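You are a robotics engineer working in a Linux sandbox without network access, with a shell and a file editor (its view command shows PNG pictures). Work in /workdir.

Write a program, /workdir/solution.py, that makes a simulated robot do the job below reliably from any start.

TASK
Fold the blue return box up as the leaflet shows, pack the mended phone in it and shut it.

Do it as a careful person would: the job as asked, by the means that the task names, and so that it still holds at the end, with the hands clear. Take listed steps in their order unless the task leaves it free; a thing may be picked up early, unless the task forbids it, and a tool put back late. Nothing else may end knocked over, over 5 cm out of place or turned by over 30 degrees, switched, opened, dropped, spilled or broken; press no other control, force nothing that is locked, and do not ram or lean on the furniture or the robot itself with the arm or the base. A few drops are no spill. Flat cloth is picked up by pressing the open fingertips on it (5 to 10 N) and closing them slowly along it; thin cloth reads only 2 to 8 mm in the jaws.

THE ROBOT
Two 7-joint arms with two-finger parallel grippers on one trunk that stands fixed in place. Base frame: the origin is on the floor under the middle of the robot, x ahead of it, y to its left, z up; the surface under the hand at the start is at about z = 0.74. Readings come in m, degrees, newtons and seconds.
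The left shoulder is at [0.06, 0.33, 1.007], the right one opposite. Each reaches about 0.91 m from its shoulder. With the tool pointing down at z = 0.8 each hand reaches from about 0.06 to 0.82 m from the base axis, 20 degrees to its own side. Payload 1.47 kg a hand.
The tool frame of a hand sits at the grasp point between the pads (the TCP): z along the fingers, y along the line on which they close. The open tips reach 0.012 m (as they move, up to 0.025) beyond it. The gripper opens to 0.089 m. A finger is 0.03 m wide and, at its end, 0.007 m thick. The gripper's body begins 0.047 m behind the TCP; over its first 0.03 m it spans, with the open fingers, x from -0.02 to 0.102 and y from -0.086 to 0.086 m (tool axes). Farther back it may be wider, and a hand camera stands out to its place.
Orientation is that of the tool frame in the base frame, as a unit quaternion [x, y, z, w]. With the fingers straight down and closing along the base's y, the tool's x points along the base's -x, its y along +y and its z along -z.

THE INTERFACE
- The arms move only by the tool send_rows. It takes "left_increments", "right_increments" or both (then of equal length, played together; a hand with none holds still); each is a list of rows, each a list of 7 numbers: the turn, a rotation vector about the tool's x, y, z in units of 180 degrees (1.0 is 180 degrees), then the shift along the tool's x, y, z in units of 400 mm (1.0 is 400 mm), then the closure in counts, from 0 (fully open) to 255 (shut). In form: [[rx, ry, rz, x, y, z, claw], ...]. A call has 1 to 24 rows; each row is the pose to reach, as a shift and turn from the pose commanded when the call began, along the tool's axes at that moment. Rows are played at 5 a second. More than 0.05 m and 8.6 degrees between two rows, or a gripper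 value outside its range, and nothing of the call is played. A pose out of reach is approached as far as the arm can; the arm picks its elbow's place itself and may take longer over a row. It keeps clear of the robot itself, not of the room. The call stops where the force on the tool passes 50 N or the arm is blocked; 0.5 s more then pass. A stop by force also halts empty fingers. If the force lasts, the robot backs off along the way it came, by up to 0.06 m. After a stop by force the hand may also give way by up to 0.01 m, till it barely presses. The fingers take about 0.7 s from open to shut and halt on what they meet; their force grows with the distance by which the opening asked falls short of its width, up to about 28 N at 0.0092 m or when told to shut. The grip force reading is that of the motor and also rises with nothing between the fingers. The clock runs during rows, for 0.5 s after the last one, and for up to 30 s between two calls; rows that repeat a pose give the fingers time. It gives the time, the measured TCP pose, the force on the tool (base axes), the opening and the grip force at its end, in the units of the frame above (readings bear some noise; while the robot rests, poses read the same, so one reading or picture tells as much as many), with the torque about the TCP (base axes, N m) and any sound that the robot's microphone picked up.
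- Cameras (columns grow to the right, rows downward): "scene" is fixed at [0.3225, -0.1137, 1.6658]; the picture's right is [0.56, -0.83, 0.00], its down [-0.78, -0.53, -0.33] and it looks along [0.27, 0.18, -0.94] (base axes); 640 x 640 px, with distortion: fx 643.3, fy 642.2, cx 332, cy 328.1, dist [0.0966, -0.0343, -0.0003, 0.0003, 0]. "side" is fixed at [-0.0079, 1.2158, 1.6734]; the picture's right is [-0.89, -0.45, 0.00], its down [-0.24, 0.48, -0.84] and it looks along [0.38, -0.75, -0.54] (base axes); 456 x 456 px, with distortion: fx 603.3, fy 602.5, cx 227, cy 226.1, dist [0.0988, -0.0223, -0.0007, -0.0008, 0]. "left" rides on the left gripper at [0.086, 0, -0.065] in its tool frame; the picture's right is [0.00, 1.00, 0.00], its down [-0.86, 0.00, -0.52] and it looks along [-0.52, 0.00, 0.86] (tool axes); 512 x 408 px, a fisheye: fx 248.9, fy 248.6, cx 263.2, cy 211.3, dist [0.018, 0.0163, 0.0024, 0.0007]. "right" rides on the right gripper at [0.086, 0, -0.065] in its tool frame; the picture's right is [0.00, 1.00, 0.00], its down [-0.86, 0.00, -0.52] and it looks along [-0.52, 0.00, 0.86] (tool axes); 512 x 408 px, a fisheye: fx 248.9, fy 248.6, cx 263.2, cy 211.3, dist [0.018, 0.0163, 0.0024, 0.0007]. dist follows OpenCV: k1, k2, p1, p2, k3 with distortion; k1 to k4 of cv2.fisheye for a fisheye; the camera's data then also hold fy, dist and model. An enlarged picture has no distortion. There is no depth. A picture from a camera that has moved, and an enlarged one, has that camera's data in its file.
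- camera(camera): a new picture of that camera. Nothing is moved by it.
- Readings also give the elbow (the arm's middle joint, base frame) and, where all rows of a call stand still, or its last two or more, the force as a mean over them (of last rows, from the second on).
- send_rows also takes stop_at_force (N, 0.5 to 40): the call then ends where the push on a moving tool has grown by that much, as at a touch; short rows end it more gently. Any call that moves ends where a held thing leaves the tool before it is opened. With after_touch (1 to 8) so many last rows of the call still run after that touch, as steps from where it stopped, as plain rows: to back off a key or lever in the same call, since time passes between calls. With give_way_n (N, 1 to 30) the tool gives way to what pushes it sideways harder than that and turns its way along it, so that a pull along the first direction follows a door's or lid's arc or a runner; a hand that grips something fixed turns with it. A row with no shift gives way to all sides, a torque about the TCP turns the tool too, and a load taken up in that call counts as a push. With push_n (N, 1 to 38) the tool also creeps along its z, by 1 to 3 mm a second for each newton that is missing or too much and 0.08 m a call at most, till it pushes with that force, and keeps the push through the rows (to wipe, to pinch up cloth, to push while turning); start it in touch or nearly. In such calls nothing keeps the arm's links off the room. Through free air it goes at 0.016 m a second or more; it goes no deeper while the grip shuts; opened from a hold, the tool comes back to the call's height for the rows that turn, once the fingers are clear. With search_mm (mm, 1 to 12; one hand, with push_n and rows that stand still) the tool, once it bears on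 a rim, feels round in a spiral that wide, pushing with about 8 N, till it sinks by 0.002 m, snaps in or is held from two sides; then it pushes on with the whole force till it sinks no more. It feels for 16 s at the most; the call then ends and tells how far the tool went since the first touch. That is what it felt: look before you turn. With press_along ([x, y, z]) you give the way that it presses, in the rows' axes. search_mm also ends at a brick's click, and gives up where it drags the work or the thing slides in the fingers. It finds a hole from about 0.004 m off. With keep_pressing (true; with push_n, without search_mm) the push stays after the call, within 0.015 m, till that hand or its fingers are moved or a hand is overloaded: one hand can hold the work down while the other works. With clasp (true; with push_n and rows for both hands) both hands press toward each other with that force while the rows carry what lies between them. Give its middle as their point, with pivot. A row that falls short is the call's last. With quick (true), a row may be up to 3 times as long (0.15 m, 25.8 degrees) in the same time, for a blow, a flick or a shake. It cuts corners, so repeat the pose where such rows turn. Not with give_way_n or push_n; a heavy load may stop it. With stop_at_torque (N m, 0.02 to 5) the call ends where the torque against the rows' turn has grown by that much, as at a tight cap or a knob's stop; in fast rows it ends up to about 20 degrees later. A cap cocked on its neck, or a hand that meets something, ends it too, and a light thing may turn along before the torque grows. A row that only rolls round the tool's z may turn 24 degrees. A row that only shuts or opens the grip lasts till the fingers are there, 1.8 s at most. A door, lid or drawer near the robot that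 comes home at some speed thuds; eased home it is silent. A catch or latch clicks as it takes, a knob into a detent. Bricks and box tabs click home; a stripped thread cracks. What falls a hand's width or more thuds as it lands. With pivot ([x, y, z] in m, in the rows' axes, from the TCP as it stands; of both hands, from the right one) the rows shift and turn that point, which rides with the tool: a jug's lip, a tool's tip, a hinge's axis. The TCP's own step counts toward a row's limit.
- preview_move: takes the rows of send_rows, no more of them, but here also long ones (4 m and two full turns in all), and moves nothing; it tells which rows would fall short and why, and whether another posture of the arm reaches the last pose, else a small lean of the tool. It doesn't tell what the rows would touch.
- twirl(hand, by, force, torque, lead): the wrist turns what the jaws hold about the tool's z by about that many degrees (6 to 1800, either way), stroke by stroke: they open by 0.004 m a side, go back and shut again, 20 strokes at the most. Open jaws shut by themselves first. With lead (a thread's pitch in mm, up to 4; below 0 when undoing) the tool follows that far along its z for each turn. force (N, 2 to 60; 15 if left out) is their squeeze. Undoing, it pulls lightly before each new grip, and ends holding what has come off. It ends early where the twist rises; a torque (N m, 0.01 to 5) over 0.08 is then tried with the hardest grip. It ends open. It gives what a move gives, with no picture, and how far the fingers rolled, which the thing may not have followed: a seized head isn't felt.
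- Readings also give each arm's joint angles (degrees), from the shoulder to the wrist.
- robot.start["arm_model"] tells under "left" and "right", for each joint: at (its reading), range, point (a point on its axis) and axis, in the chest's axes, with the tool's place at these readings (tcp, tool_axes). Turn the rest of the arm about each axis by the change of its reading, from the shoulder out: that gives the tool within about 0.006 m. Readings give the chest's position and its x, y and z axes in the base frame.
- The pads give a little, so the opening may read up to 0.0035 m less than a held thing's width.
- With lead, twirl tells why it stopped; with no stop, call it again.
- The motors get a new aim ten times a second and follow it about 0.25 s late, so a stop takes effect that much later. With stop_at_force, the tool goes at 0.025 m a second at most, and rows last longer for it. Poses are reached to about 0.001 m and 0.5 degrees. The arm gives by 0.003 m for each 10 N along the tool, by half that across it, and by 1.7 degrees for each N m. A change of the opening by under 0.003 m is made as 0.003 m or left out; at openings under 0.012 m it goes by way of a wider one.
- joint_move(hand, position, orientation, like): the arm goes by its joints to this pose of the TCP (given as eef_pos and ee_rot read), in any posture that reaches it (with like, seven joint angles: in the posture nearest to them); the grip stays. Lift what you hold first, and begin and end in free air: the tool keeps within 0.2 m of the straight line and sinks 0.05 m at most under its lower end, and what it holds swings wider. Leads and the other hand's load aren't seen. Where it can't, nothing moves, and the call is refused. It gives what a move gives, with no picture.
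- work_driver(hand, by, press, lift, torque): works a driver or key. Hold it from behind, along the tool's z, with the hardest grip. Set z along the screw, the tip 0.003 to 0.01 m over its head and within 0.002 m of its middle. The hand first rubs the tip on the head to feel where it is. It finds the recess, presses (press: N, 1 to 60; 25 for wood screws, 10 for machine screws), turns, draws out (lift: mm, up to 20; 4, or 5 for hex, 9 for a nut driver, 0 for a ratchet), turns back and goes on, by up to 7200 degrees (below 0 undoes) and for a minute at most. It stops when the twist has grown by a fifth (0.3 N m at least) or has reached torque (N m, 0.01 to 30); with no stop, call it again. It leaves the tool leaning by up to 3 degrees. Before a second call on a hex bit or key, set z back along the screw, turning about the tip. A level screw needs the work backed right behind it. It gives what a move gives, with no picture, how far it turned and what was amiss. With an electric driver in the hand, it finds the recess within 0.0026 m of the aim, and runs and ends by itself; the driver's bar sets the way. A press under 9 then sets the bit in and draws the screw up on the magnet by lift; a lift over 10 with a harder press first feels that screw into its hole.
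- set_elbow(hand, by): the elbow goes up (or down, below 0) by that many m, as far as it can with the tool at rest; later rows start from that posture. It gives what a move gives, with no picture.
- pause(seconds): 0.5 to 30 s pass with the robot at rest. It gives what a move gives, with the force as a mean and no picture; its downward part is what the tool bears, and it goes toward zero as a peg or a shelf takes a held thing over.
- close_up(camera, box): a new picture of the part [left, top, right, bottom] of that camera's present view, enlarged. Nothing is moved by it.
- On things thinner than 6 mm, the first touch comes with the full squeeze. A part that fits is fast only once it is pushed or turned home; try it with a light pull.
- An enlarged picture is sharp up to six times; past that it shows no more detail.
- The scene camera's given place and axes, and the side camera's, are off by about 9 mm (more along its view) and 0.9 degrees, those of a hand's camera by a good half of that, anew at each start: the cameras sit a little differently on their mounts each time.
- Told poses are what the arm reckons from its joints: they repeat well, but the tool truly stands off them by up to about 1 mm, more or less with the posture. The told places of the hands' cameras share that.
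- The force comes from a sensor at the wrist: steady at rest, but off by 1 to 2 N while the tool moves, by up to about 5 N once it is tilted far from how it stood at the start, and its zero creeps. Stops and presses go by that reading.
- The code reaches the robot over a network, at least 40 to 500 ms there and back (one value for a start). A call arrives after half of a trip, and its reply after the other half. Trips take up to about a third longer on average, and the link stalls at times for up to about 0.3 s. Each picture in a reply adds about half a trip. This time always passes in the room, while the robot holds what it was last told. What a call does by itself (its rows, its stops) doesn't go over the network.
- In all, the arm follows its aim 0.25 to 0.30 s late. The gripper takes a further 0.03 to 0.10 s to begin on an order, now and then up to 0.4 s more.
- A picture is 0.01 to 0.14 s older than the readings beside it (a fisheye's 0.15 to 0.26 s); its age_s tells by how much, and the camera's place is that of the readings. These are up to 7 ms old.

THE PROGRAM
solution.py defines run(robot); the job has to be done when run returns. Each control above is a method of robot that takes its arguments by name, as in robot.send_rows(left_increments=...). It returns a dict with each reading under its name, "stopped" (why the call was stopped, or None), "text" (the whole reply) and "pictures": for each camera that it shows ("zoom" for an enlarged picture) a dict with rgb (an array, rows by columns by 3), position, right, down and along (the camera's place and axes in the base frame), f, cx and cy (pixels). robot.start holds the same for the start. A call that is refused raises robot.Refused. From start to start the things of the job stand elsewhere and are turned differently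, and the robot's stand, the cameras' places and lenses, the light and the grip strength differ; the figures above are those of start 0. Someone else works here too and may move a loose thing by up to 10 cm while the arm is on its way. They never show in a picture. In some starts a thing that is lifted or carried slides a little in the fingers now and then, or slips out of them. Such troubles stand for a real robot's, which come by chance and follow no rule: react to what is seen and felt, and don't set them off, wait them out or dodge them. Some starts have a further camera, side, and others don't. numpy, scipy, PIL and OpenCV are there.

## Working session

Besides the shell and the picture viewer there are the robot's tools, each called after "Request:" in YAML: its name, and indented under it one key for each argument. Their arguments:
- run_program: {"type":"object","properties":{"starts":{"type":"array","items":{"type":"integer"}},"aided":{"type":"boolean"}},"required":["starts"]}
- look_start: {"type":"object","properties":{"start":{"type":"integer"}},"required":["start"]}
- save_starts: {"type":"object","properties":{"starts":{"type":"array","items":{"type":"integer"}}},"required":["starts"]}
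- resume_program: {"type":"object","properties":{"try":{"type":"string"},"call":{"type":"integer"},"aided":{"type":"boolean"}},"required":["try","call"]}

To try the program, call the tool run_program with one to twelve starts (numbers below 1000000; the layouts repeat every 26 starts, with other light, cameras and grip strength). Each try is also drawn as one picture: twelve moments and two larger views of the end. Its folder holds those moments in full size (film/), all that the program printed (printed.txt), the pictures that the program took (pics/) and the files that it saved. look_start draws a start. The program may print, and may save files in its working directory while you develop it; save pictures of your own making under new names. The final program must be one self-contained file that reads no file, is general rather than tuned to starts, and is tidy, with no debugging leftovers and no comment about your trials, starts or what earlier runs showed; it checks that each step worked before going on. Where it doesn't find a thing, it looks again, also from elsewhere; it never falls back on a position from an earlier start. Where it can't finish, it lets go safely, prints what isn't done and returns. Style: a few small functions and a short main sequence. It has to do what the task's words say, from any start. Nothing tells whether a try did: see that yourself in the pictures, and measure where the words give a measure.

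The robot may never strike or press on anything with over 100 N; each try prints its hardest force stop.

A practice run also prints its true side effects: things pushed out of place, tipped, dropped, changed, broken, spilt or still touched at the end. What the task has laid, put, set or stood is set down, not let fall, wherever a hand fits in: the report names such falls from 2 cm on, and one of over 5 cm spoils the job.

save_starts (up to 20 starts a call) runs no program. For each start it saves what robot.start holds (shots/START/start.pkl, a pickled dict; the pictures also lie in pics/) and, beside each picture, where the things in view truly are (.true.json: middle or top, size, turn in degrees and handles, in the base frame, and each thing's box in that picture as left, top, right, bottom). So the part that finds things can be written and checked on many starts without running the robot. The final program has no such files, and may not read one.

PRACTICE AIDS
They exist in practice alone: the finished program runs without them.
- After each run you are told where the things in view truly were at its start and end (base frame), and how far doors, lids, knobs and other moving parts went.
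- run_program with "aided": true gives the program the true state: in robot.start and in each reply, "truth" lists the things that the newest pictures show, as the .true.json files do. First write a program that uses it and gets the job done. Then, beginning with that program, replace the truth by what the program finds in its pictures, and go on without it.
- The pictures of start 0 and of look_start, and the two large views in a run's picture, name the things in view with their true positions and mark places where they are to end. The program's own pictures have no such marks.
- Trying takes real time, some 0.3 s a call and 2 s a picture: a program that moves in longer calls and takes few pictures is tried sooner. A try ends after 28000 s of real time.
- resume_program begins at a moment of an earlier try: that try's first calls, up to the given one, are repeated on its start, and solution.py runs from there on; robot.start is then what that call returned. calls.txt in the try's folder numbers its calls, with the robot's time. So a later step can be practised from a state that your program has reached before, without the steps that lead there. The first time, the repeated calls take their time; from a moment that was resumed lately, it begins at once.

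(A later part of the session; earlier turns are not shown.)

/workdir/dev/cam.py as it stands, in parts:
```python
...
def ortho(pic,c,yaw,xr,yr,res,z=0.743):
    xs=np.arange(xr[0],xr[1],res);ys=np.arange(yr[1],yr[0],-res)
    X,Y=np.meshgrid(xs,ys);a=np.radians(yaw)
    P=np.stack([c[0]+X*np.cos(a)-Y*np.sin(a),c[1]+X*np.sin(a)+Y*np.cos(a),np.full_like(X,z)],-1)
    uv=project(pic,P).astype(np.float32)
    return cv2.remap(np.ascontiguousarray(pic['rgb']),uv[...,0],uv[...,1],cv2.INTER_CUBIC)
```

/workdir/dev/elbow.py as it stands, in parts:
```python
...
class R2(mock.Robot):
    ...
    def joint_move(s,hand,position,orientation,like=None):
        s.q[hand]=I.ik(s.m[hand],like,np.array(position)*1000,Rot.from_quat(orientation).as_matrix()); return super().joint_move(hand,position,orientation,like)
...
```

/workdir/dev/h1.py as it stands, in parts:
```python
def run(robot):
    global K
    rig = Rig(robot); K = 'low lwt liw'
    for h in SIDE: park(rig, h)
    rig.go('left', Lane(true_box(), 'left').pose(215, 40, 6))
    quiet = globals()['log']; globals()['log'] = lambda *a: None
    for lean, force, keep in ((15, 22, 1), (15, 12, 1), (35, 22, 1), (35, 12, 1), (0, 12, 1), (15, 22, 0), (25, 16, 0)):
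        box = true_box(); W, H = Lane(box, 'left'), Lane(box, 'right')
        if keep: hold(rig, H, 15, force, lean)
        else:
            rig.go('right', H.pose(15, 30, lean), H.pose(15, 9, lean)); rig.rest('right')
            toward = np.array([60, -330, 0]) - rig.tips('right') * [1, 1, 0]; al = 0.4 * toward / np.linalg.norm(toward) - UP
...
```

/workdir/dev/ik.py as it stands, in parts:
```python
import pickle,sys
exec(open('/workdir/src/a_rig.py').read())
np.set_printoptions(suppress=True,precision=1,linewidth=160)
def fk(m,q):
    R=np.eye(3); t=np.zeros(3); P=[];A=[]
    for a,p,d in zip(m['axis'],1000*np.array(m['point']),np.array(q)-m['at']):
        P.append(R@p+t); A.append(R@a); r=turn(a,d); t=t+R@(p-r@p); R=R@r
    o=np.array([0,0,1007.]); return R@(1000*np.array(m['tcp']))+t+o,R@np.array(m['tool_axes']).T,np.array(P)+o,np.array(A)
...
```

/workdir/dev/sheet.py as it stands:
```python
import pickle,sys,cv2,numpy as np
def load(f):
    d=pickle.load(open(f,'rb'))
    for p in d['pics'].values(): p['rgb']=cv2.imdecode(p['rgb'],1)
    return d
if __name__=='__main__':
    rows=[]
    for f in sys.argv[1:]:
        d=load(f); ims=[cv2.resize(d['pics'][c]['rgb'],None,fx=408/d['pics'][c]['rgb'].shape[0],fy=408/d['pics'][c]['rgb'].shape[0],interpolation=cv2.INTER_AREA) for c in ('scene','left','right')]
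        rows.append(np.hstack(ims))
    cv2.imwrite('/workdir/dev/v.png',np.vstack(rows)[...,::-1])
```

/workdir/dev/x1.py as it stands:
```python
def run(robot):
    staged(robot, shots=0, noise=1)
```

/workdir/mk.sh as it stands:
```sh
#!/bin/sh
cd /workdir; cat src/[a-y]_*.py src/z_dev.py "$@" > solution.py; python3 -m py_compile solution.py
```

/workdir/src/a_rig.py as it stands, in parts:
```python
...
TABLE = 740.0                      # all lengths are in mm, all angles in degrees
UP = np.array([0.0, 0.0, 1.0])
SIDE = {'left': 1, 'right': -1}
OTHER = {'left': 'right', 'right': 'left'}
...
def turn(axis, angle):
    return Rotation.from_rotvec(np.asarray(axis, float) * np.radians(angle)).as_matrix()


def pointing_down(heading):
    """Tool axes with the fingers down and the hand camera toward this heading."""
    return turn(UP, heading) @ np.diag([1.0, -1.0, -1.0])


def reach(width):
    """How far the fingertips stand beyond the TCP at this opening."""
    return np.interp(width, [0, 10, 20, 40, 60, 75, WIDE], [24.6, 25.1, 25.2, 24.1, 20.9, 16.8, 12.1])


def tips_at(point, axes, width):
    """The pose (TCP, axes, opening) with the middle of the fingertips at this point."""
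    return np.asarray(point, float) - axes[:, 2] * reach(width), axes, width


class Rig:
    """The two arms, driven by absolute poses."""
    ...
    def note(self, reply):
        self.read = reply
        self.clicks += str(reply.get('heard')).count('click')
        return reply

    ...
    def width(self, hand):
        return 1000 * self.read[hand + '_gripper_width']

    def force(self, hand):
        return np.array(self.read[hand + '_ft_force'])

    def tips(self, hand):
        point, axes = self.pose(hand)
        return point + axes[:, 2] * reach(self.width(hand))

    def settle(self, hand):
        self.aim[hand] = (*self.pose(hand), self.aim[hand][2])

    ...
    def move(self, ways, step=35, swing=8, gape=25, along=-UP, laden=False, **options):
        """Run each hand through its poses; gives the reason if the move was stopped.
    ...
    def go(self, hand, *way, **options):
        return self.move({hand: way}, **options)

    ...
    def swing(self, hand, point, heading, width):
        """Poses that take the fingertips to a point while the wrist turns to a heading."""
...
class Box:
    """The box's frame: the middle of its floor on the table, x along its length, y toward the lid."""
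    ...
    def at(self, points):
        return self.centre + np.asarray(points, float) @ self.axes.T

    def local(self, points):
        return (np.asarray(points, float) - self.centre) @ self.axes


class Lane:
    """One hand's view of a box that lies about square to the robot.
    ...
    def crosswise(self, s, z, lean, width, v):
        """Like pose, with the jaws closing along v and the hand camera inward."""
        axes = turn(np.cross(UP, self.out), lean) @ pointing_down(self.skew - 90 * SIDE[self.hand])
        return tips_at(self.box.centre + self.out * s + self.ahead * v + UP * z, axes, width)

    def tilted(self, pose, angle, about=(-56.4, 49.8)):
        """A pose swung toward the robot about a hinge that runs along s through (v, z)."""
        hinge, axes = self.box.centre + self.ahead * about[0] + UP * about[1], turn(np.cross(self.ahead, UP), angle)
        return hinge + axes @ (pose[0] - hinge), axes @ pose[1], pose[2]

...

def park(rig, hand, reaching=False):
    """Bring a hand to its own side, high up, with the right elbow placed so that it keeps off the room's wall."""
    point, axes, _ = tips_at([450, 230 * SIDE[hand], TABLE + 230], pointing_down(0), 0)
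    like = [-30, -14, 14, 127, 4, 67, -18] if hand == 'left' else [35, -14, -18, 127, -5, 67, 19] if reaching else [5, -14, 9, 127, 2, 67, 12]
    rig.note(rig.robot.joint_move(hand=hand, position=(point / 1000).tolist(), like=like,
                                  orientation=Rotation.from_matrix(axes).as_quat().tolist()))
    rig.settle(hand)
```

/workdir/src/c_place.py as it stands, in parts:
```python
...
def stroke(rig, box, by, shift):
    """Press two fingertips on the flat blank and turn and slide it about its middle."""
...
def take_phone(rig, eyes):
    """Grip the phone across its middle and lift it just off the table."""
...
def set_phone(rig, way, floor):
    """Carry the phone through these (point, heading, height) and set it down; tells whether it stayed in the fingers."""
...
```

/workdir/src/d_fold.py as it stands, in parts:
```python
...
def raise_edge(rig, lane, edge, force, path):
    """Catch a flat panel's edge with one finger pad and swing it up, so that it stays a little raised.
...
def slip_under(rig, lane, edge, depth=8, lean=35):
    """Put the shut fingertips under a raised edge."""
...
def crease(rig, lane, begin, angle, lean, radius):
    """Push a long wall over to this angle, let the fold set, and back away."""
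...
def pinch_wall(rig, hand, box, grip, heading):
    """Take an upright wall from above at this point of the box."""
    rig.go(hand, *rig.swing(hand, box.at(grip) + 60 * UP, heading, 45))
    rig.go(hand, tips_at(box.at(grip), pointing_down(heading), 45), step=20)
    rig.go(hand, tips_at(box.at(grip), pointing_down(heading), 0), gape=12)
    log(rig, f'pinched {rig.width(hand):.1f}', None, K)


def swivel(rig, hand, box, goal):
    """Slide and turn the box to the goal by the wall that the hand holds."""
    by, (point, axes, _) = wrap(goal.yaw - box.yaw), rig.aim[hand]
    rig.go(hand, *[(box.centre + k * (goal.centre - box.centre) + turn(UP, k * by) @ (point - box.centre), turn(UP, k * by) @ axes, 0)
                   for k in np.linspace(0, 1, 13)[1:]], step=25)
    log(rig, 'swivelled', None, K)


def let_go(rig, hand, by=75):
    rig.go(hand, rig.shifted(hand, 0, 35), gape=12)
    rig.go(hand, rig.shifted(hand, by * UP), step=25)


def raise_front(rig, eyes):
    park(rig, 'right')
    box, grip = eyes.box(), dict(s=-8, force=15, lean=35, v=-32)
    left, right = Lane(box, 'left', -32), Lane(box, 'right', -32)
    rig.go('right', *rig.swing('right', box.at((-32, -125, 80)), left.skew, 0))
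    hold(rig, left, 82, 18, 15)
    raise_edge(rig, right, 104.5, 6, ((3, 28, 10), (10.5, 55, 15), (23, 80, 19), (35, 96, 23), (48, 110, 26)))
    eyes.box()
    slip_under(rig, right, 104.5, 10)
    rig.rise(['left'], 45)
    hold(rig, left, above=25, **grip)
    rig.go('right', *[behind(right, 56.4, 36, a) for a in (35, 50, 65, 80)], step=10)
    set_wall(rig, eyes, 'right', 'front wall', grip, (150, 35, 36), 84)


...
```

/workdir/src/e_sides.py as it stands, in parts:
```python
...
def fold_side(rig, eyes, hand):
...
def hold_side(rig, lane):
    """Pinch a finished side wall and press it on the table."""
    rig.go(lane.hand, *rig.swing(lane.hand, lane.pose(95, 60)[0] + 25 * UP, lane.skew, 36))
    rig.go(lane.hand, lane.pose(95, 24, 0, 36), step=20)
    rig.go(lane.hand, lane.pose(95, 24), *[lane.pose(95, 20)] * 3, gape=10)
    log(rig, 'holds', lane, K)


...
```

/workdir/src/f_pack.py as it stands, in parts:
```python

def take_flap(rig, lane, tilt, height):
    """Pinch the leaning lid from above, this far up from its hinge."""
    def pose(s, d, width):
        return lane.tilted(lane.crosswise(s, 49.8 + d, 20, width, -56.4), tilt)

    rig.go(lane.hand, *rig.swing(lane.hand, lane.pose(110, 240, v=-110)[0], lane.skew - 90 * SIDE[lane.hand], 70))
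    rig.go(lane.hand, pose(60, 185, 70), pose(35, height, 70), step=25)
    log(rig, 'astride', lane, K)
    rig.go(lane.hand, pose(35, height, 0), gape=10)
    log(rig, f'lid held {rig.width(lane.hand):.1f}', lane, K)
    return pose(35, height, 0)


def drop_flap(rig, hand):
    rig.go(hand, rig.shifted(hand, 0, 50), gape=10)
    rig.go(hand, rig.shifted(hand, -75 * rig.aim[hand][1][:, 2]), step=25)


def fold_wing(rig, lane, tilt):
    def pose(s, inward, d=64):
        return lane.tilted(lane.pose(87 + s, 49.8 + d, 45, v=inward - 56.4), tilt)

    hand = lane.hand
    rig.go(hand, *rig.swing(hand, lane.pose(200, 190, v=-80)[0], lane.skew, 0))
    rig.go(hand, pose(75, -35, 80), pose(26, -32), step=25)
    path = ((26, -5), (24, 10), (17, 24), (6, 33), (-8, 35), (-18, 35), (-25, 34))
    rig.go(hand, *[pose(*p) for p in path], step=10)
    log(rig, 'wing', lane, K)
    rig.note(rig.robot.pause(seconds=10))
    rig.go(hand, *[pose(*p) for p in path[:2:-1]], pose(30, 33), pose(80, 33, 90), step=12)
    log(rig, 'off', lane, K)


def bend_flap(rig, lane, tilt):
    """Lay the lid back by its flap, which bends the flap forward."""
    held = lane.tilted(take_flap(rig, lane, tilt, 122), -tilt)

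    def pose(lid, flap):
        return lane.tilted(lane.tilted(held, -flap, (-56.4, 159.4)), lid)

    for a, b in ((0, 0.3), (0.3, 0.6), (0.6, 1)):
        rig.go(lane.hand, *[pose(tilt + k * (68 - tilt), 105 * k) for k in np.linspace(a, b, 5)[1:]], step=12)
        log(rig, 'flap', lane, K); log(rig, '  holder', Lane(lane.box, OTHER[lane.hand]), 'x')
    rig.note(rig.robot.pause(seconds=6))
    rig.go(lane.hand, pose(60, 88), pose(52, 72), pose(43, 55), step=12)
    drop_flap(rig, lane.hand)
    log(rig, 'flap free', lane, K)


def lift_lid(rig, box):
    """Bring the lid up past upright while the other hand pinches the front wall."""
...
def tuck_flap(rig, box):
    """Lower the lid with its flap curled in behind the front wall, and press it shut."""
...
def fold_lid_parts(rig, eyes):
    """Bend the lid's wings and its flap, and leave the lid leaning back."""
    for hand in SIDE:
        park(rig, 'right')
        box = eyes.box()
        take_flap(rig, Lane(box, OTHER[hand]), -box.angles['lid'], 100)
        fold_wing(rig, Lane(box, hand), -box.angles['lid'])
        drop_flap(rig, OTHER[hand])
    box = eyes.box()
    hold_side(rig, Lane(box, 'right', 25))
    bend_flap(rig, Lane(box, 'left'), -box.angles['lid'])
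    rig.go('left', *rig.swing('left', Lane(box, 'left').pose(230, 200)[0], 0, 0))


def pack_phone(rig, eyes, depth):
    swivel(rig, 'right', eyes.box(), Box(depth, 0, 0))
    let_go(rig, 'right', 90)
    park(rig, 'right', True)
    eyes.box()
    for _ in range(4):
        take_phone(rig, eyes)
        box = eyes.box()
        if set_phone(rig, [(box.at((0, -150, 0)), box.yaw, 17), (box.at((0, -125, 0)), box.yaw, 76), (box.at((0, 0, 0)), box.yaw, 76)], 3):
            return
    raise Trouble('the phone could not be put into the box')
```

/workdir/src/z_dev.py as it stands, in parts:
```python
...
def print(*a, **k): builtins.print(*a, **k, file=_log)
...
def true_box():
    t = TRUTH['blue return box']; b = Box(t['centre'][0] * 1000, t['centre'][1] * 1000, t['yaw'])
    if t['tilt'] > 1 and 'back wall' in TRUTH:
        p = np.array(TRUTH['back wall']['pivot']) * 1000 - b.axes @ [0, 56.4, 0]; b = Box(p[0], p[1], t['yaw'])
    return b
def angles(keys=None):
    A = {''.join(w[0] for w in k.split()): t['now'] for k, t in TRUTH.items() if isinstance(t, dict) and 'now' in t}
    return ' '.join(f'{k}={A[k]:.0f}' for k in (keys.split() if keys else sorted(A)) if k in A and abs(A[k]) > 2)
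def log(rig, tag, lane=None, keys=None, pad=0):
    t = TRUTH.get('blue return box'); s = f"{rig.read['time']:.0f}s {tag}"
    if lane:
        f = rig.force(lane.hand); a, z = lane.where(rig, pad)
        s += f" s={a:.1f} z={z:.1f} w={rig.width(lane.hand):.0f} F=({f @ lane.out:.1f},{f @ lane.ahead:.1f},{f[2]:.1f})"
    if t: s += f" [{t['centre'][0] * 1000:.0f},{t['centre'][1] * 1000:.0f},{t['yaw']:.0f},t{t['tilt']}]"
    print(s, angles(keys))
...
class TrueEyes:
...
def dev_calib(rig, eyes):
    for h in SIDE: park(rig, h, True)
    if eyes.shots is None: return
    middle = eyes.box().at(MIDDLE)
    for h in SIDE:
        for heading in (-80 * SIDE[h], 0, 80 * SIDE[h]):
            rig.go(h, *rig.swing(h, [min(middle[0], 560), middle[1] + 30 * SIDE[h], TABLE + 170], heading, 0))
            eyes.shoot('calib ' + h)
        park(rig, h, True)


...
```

```bash
cd /workdir; python3 - <<'E'
p='src/f_pack.py'; s=open(p).read()
a=s.index('def take_flap'); b=s.index('def drop_flap')
s=s[:a]+'''def take_lid(rig, lane, height):
    """Pinch the leaning lid from above, this far up from its hinge, and stand it upright."""
    tilt = -lane.box.angles['lid']

    def pose(s, d, width, tilt):
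        upright = lane.crosswise(s, 49.8 + d, 20, width, -56.4)
        point, axes, _ = lane.tilted(upright, tilt)
        return tips_at(point + axes[:, 2] * reach(width), lane.tilted(upright, tilt / 3)[1], width)

    rig.go(lane.hand, *rig.swing(lane.hand, lane.pose(110, 240, v=-100)[0], lane.skew - 90 * SIDE[lane.hand], 70))
    rig.go(lane.hand, pose(60, 180, 70, tilt), pose(35, height, 70, tilt), step=25)
    log(rig, 'astride', lane, K)
    rig.go(lane.hand, pose(35, height, 20, tilt / 2), pose(35, height, 0, 0), gape=10, step=8)
    log(rig, f'lid held {rig.width(lane.hand):.1f}', lane, K)


'''+s[b:]
s=s.replace('''def fold_wing(rig, lane, tilt):
    def pose(s, inward, d=64):
        return lane.tilted(lane.pose(87 + s, 49.8 + d, 45, v=inward - 56.4), tilt)
''','''def fold_wing(rig, lane):
    def pose(s, inward, d=64):
        return lane.pose(87 + s, 49.8 + d, 45, v=inward - 56.4)
''')
s=s.replace('''def bend_flap(rig, lane, tilt):
    """Lay the lid back by its flap, which bends the flap forward."""
    held = lane.tilted(take_flap(rig, lane, tilt, 122), -tilt)
''','''def bend_flap(rig, lane):
    """Lay the lid back by its flap, which bends the flap forward."""
    take_lid(rig, lane, 122)
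    held = rig.aim[lane.hand]
''').replace("pose(tilt + k * (68 - tilt), 105 * k)","pose(68 * k, 105 * max(1.3 * k - 0.3, 0))")
s=s.replace('''        take_flap(rig, Lane(box, OTHER[hand]), -box.angles['lid'], 100)
        fold_wing(rig, Lane(box, hand), -box.angles['lid'])
''','''        take_lid(rig, Lane(box, OTHER[hand]), 100)
        fold_wing(rig, Lane(box, hand))
''').replace("bend_flap(rig, Lane(box, 'left'), -box.angles['lid'])","bend_flap(rig, Lane(box, 'left'))").replace('drop_flap','drop_lid')
open(p,'w').write(s)
E
./mk.sh dev/x1.py
cat > dev/w9.py <<'E'
exec(open('/workdir/dev/elbow.py').read())
globals().update({k:v for k,v in G.items() if k not in('print','run')})
class Ey:
    def __init__(s,b): s.b=b
    def box(s): s.b.angles={'lid':-22,'front wall':90,'back wall':90}; return s.b
    def phone(s): return s.p
def tr(f):
    try: f()
    except Trouble: pass
def ph(rig,x,y,hd):
    e=Ey(None); e.p=(np.array([x,y,TABLE]),hd); tr(lambda:take_phone(rig,e))
def stages(near,far):
    b0,b9,bf=Box(near,5,0),Box(far,65,90),Box(far,0,0)
    for b in (b0,b9,bf): Ey(b).box()
    R=lambda b,v=0:Lane(b,'right',v)
    yield 'stroke',lambda rig:(stroke(rig,b0,60,0*UP),stroke(rig,b0,-60,0*UP))
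    yield 'edge3',lambda rig:(raise_edge(rig,R(b0,-32),104.5,0,((3, 28, 10), (48, 110, 26))),slip_under(rig,R(b0,-32),104.5),crease(rig,R(b0,-32),85,150,35,36),rig.go('right',R(b0).pose(120,100,30),R(b0).pose(15,5,15)),pinch_wall(rig,'right',b0,(-60,-58,18),0),swivel(rig,'right',b0,b9),let_go(rig,'right',110))
    yield 'side',lambda rig:(tr(lambda:fold_side(rig,Ey(b9),'right')),hold_side(rig,R(b9)))
    yield 'takelid',lambda rig:(take_lid(rig,R(b9),100),drop_lid(rig,'right'))
    yield 'wing',lambda rig:(fold_wing(rig,R(b9)),hold_side(rig,R(b9,25)),swivel(rig,'right',b9,bf),let_go(rig,'right',90))
    yield 'pack',lambda rig:(ph(rig,near+20,-295,0),set_phone(rig, [(bf.at((0, -150, 0)), 0, 17), (bf.at((0, 0, 0)), 0, 76)], 3),lift_lid(rig,bf),tuck_flap(rig,bf))
    yield 'farphone',lambda rig:(ph(rig,637,-375,0),ph(rig,700,-210,80),ph(rig,near-50,-280,-60))
likes=[[55,-17,-35,127,-10,69,25],[35,-14,-18,127,-5,67,19],[20,-14,-4,127,-1,67,16],[5,-14,9,127,2,67,12],[-15,-17,26,127,8,68,6],[-30,-20,39,127,14,69,2]]
import multiprocessing as mp
def job(a):
    (near,far),i,like=a; name,f=list(stages(near,far))[i]
    r=R2(); rig=Rig(r); point, axes, _ = tips_at([450, -230, TABLE + 230], pointing_down(0), 0)
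    rig.note(r.joint_move('right',(point/1000).tolist(),Rotation.from_matrix(axes).as_quat().tolist(),like)); rig.settle('right'); rig.aim['right']=(*rig.aim['right'][:2],0)
    f(rig); rec=[x for x in r.rec if x[0]=='right']
    return min(x[2][1]-110*abs(I.fk(r.m['right'],x[3])[3][3][1])+105 for x in rec[::2])
for nf in ((368,431),(450,500),(580,580)):
    with mp.Pool(8) as P: out=P.map(job,[(nf,i,l) for i in range(7) for l in likes])
    for i,(n,_) in enumerate(stages(*nf)): print(nf,n.ljust(9),np.round(out[6*i:6*i+6]))
E
nproc; time python3 dev/w9.py
```

```text
2Traceback (most recent call last):
  File "/workdir/dev/w9.py", line 32, in <module>
    with mp.Pool(8) as P: out=P.map(job,[(nf,i,l) for i in range(7) for l in likes])
                              ~~~~~^^^^^^^^^^^^^^^^^^^^^^^^^^^^^^^^^^^^^^^^^^^^^^^^^
    return self._map_async(func, iterable, mapstar, chunksize).get()
           ~~~~~~~~~~~~~~~~~~~~~~~~~~~~~~~~~~~~~~~~~~~~~~~~~~~~~~~^^
    raise self._value
    put(task)
    ~~~^^^^^^
    self._send_bytes(_ForkingPickler.dumps(obj))
                     ~~~~~~~~~~~~~~~~~~~~~^^^^^
    cls(buf, protocol).dump(obj)
    ~~~~~~~~~~~~~~~~~~~~~~~^^^^^
_pickle.PicklingError: Can't pickle <function job at 0x7fed96fd4220>: import of module '<run_path>' failed

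real	0m0.363s
user	0m0.496s
sys	0m0.049s
```

```bash
cd /workdir; sed -i "s/if k not in('print','run')/if k not in('print','run') and not k.startswith('__')/; s/mp.Pool(8)/mp.Pool(2)/" dev/w9.py; time OMP_NUM_THREADS=1 python3 dev/w9.py
```

```text
(368, 431) stroke    [-383. -358. -340. -323. -326. -266.]
(368, 431) edge3     [-437. -395. -365. -338. -303. -501.]
(368, 431) side      [-372. -351. -336. -348. -467. -494.]
(368, 431) takelid   [-389. -367. -350. -334. -309. -289.]
(368, 431) wing      [-485. -434. -395. -365. -326. -312.]
(368, 431) pack      [-411. -377. -353. -331. -331. -400.]
(368, 431) farphone  [-427. -387. -354. -353. -391. -419.]
(450, 500) stroke    [-375. -353. -337. -322. -317. -340.]
(450, 500) edge3     [-378. -354. -339. -324. -351. -464.]
(450, 500) side      [-360. -342. -341. -379. -444. -499.]
(450, 500) takelid   [-381. -357. -341. -325. -300. -284.]
(450, 500) wing      [-415. -364. -345. -330. -325. -328.]
(450, 500) pack      [-383. -358. -342. -330. -353. -389.]
(450, 500) farphone  [-394. -363. -345. -353. -391. -419.]
(580, 580) stroke    [-364. -345. -333. -321. -309. -329.]
(580, 580) edge3     [-369. -348. -335. -357. -411. -447.]
(580, 580) side      [-358. -341. -354. -390. -466. -493.]
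(580, 580) takelid   [-377. -354. -339. -324. -302. -310.]
(580, 580) wing      [-363. -345. -333. -322. -348. -372.]
(580, 580) pack      [-383. -358. -342. -331. -368. -398.]
(580, 580) farphone  [-383. -358. -342. -353. -391. -419.]
real	0m7.458s
user	0m14.097s
sys	0m0.259s
```

```bash
cd /workdir; python3 - <<'E'
p='src/a_rig.py'; s=open(p).read()
a=s.index('def park(')
s=s[:a]+'''def park(rig, hand, shoulder=12, depth=500):
    """Bring a hand to its own side, high up.

    The right shoulder is turned so that the elbow keeps off the room's wall in the work to come at this depth."""
    point, axes, _ = tips_at([450, 230 * SIDE[hand], TABLE + 230], pointing_down(0), 0)
    shoulder += 0.13 * (depth - 500)
    like = [-30, -14, 14, 127, 4, 67, -18] if hand == 'left' else [shoulder, -14, 13.5 - 0.9 * shoulder, 127, 2, 67, 14]
    rig.note(rig.robot.joint_move(hand=hand, position=(point / 1000).tolist(), like=[float(a) for a in like],
                                  orientation=Rotation.from_matrix(axes).as_quat().tolist()))
    rig.settle(hand)
'''
open(p,'w').write(s)
import re
def sub(p,a,b):
    s=open(p).read(); assert a in s,(p,a); open(p,'w').write(s.replace(a,b))
sub('src/z_dev.py','park(rig, h, True)','park(rig, h)')
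sub('src/d_fold.py',"    park(rig, 'right')\n    box, grip = eyes.box(),","    park(rig, 'right', 10, eyes.box().centre[0])\n    box, grip = eyes.box(),")
sub('src/e_sides.py',"park(rig, 'right')","park(rig, 'right', 22, left.box.centre[0])")
sub('src/f_pack.py',"        park(rig, 'right')\n","        park(rig, 'right', -7, eyes.box().centre[0])\n")
sub('src/f_pack.py',"park(rig, 'right', True)","park(rig, 'right', 5, depth)")
E
awk '$2>64 && $2<84' runs/079_start5/calls.txt | tr '\n' ';'; awk '$1>=66 && $1<=80 {print $1, "L",$2,$3,$4, "R",$15,$16,$17,"J",$21,$22,$23,$24,$25,$26,$27}' runs/079_start5/trace.txt
cat > dev/x2.py <<'E'
def run(robot):
    rig = Rig(robot); eyes = TrueEyes(rig); box = eyes.box(); by = 48
    for h in SIDE: rig.aim[h] = (*rig.pose(h), 0)
    middle = (rig.tips('left') + rig.tips('right')) / 2; p0 = dict(rig.aim)
    print({h: box.local(rig.tips(h)) for h in SIDE})
    rig.move({h: [rig.aim[h]] * 4 for h in SIDE}, push_n=7)
    for a in range(8, 49, 8):
        rig.move({h: [((middle + turn(UP, a) @ (p0[h][0] - middle)) * [1, 1, 0] + UP * rig.aim[h][0][2], turn(UP, a) @ p0[h][1], 0)] for h in SIDE}, step=9, push_n=7)
        b = true_box(); print(a, f'yaw {b.yaw}', *[f'{h} {b.local(rig.tips(h))} F {rig.force(h)} T {np.round(np.array(rig.read[h + "_torque"]) * 10)}' for h in SIDE], angles())
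E
./mk.sh dev/x2.py; python3 dev/mock.py
```

```text
68 64.7 s send_rows;69 69.3 s send_rows;70 70.5 s send_rows;71 71.3 s send_rows;72 72.4 s pause;73 72.5 s camera;74 72.6 s camera;75 72.7 s camera;76 74.4 s send_rows;77 78.4 s send_rows;78 79.6 s send_rows;79 80.4 s send_rows;80 81.5 s pause;81 81.5 s camera;82 81.7 s camera;83 81.8 s camera;84 83.7 s send_rows;69 L 361 179 767 R 359 -70 768 J 48 10 -6 144 2 26 40
70 L 357 180 809 R 358 -70 810 J 48 2 -6 144 0 34 41
71 L 362 180 812 R 359 -70 813 J 48 2 -6 144 0 34 41
72 L 361 180 812 R 359 -70 813 J 48 2 -6 144 0 34 41
74 L 432 162 768 R 331 -66 769 J 49 7 -4 148 1 26 67
78 L 336 163 767 R 430 -67 768 J 36 18 -0 132 0 31 13
80 L 336 162 812 R 429 -68 813 J 35 11 0 132 0 38 13
80 L 336 163 813 R 430 -67 813 J 35 11 0 131 0 38 13
mock ok 7 calls 8 s
```

Request:
resume_program:
  try: "079_start5"
  call: 76
  aided: true

```text
start 5: the program ran to its end; ended at 83 s after 7 calls; force stops 1, the hardest at 50 N; side effects: return box lid is still touched; picture: runs/080_start5/film.png
truly, at the start (base frame, m): blue return box middle [0.392, -0.018, 0.741], turned -40.0 degrees; mended phone middle [0.392, -0.277, 0.748], turned -53.0 degrees; blue return box inside top [0.395, -0.015, 0.743], turned -40.0 degrees; blue return box lid middle [0.495, 0.103, 0.741], turned to -0.0 degrees (shut 90.0, open 0.0); blue return box back wall middle [0.444, 0.043, 0.741], turned to -0.0 degrees (shut 90.0, open 0.0); blue return box left lid wing middle [0.417, 0.172, 0.741], turned to 0.0 degrees (shut 90.0, open 0.0); blue return box left back ear middle [0.352, 0.119, 0.741], turned to 0.0 degrees (shut 90.0, open 0.0); blue return box tuck flap middle [0.544, 0.16, 0.741], turned to -0.0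 degrees (shut 90.0, open 0.0); blue return box right lid wing middle [0.576, 0.037, 0.741], turned to 0.0 degrees (shut 90.0, open 0.0); blue return box right back ear middle [0.534, -0.036, 0.741], turned to 0.0 degrees (shut 90.0, open 0.0); blue return box left outer wall middle [0.299, 0.061, 0.741], turned to -0.0 degrees (shut 90.0, open 0.0); blue return box left wall top middle [0.278, 0.079, 0.741], turned to 0.0 degrees (shut 90.0, open 0.0); blue return box right outer wall middle [0.485, -0.098, 0.741], turned to 0.0 degrees (shut 90.0, open 0.0); blue return box left inner wall middle [0.257, 0.096, 0.741], turned to 0.0 degrees (shut 90.0, open 0.0); blue return box front wall middle [0.34, -0.08, 0.741], turned to 0.0 degrees (shut 90.0, open 0.0); blue return box right wall top middle [0.506, -0.116, 0.741], turned to 0.0 degrees (shut 90.0, open 0.0)
truly, at the end (base frame, m): blue return box middle [0.365, 0.002, 0.742], turned -14.0 degrees; mended phone middle [0.387, -0.295, 0.748], turned -90.0 degrees; blue return box inside top [0.366, 0.006, 0.743], turned -14.0 degrees; blue return box left lid wing middle [0.301, 0.183, 0.742], turned to 0.2 degrees (shut 90.0, open 0.0); blue return box right front ear middle [0.462, -0.103, 0.742], turned to 0.1 degrees (shut 90.0, open 0.0); blue return box right outer wall middle [0.484, -0.027, 0.742], turned to 0.1 degrees (shut 90.0, open 0.0); blue return box lid middle [0.402, 0.157, 0.741], turned to 0.0 degrees (shut 90.0, open 0.0); blue return box front wall middle [0.346, -0.076, 0.742], turned to 0.1 degrees (shut 90.0, open 0.0); blue return box left back ear middle [0.267, 0.107, 0.742], turned to 0.3 degrees (shut 90.0, open 0.0); blue return box right wall top middle [0.51, -0.033, 0.742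], turned to -0.0 degrees (shut 90.0, open 0.0); blue return box back wall middle [0.384, 0.08, 0.742], turned to -0.0 degrees (shut 90.0, open 0.0); blue return box right inner wall middle [0.537, -0.04, 0.742], turned to -0.0 degrees (shut 90.0, open 0.0); blue return box tuck flap middle [0.42, 0.23, 0.742], turned to 0.3 degrees (shut 90.0, open 0.0); blue return box right back ear middle [0.499, 0.051, 0.742], turned to 0.3 degrees (shut 90.0, open 0.0); blue return box left outer wall middle [0.246, 0.031, 0.742], turned to 0.2 degrees (shut 90.0, open 0.0); blue return box left wall top middle [0.219, 0.037, 0.742], turned to 0.0 degrees (shut 90.0, open 0.0)
truly, parts that move: blue return box lid turns from 90 (shut) to 0 (open) degrees: -0 at the start, -0 to 0.1 on the way, 0 at the end; blue return box back wall turns from 90 (shut) to 0 (open) degrees: -0 at the start, -0.1 to -0 on the way, -0 at the end; blue return box left lid wing turns from 90 (shut) to 0 (open) degrees: 0 at the start, 0 to 0.2 on the way, 0.2 at the end; blue return box left back ear turns from 90 (shut) to 0 (open) degrees: 0 at the start, 0 to 0.3 on the way, 0.3 at the end; blue return box tuck flap turns from 90 (shut) to 0 (open) degrees: -0 at the start, -0 to 0.3 on the way, 0.3 at the end; blue return box right lid wing turns from 90 (shut) to 0 (open) degrees: 0 at the start, 0 to 0.3 on the way, 0.3 at the end; blue return box right back ear turns from 90 (shut) to 0 (open) degrees: 0 at the start, 0 to 0.3 on the way, 0.3 at the end; blue return box left outer wall turns from 90 (shut) to 0 (open) degrees: -0 at the start, -0 to 0.3 on the way, 0.2 at the end
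```

```bash
cd /workdir; cat runs/080_start5/log.txt | cut -c1-260
```

```text
{'left': array([-31.3, 166. ,   3.8]), 'right': array([ 30.3, -76. ,   4.3])}
8 yaw -35.0 left [-40.3 162.4   2.5] F [2.1 0.8 5.7] T [-0. -0. -0.] right [ 39.4 -73.7   2.8] F [-3.   0.3  6.7] T [-0.  0.  0.] 
16 yaw -30.0 left [-46.7 159.4   2.6] F [ 3.  -0.3  4.9] T [-0. -0.  0.] right [ 47.4 -72.3   2.8] F [-1.6  0.4  5. ] T [-0.  0.  0.] 
24 yaw -26.0 left [-54.  157.8   2.7] F [3.1 0.6 5.9] T [-0. -0. -0.] right [ 57.6 -67.3   2.7] F [-1.8 -0.6  6.4] T [-0.  0.  0.] 
32 yaw -22.0 left [-61.6 152.8   2.5] F [3.2 2.5 7.4] T [ 0.  0. -0.] right [ 63.6 -63.2   3. ] F [-3.2 -1.6  7.6] T [-0.  0.  0.] 
40 yaw -17.0 left [-66.5 150.1   2.3] F [2.4 0.1 5. ] T [-0.  0.  0.] right [ 71.7 -57.3   2.7] F [-2.3 -0.4  6.6] T [-0.  0.  0.] 
  STOP stopped in row 2 (right hand): the force on the tool passed its limit at 50 N (the readings are from after the stop); the commande [-0.9, -0.5, 2.3] [-0.3, 0.2, 1.4]
48 yaw -14.0 left [-71.  148.1   2.7] F [-0.9 -0.5  2.3] T [-0.  0. -0.] right [ 80.8 -51.1   3.1] F [-0.3  0.2  1.4] T [0. 0. 0.] 
```

```bash
cd /workdir; cat > dev/o2.py <<'E'
import sys; sys.path.insert(0,'/workdir/dev')
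from sheet import *; from cam import *
d=load('runs/079_start22/look002.pkl'); t=d['truth']['blue return box']
im=ortho(d['pics']['left'],t['centre'],t['yaw'],(-.22,.22),(-.12,.28),.0004)
cv2.imwrite('dev/v.png',im[...,::-1])
E
python3 dev/o2.py; python3 - <<'E'
import pickle,glob
for f in sorted(glob.glob('/workdir/runs/079_start22/look*.pkl')):
    d=pickle.load(open(f,'rb')); print(f[-7:-4],d['tag'].split('<')[0].replace('box ',''),end=' | ')
E
```

```text
000 dev_calib | 001 calib left  | 002 calib left  | 003 calib left  | 004 calib right  | 005 calib right  | 006 calib right  | 007 phone clear_phone | 008 phone take_phone | 009 phone take_phone | 010 phone clear_phone | 011 square_up | 012 square_up | 013 square_up | 014 square_up | 015 raise_front | 016 raise_front | 017 set_wall | 018 set_wall | 019 raise_back | 020 raise_back | 021 set_wall | 022 set_wall | 023 turn_box | 024 fold_sides | 025 fold_side | 026 fold_side | 027 fold_side | 028 fold_sides | 029 fold_side | 030 fold_side | 031 fold_side | 032 fold_lid_parts | 033 fold_lid_parts | 034 fold_lid_parts | 035 pack_phone | 036 pack_phone | 037 phone take_phone | 038 phone take_phone | 039 pack_phone | 040  | 041  | 042 end run | Traceback (most recent call last):
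  File "/workdir/dev/o2.py", line 3, in <module>
    d=load('runs/079_start22/look002.pkl'); t=d['truth']['blue return box']
  File "/workdir/dev/cam.py", line 16, in load
    p=json.load(open(path.replace('.png','.json')));p['rgb']=cv2.imread(path)[...,::-1];return p
    return loads(fp.read(),
                 ~~~~~~~^^
  File "<frozen codecs>", line 325, in decode
UnicodeDecodeError: 'utf-8' codec can't decode byte 0x80 in position 0: invalid start byte
```

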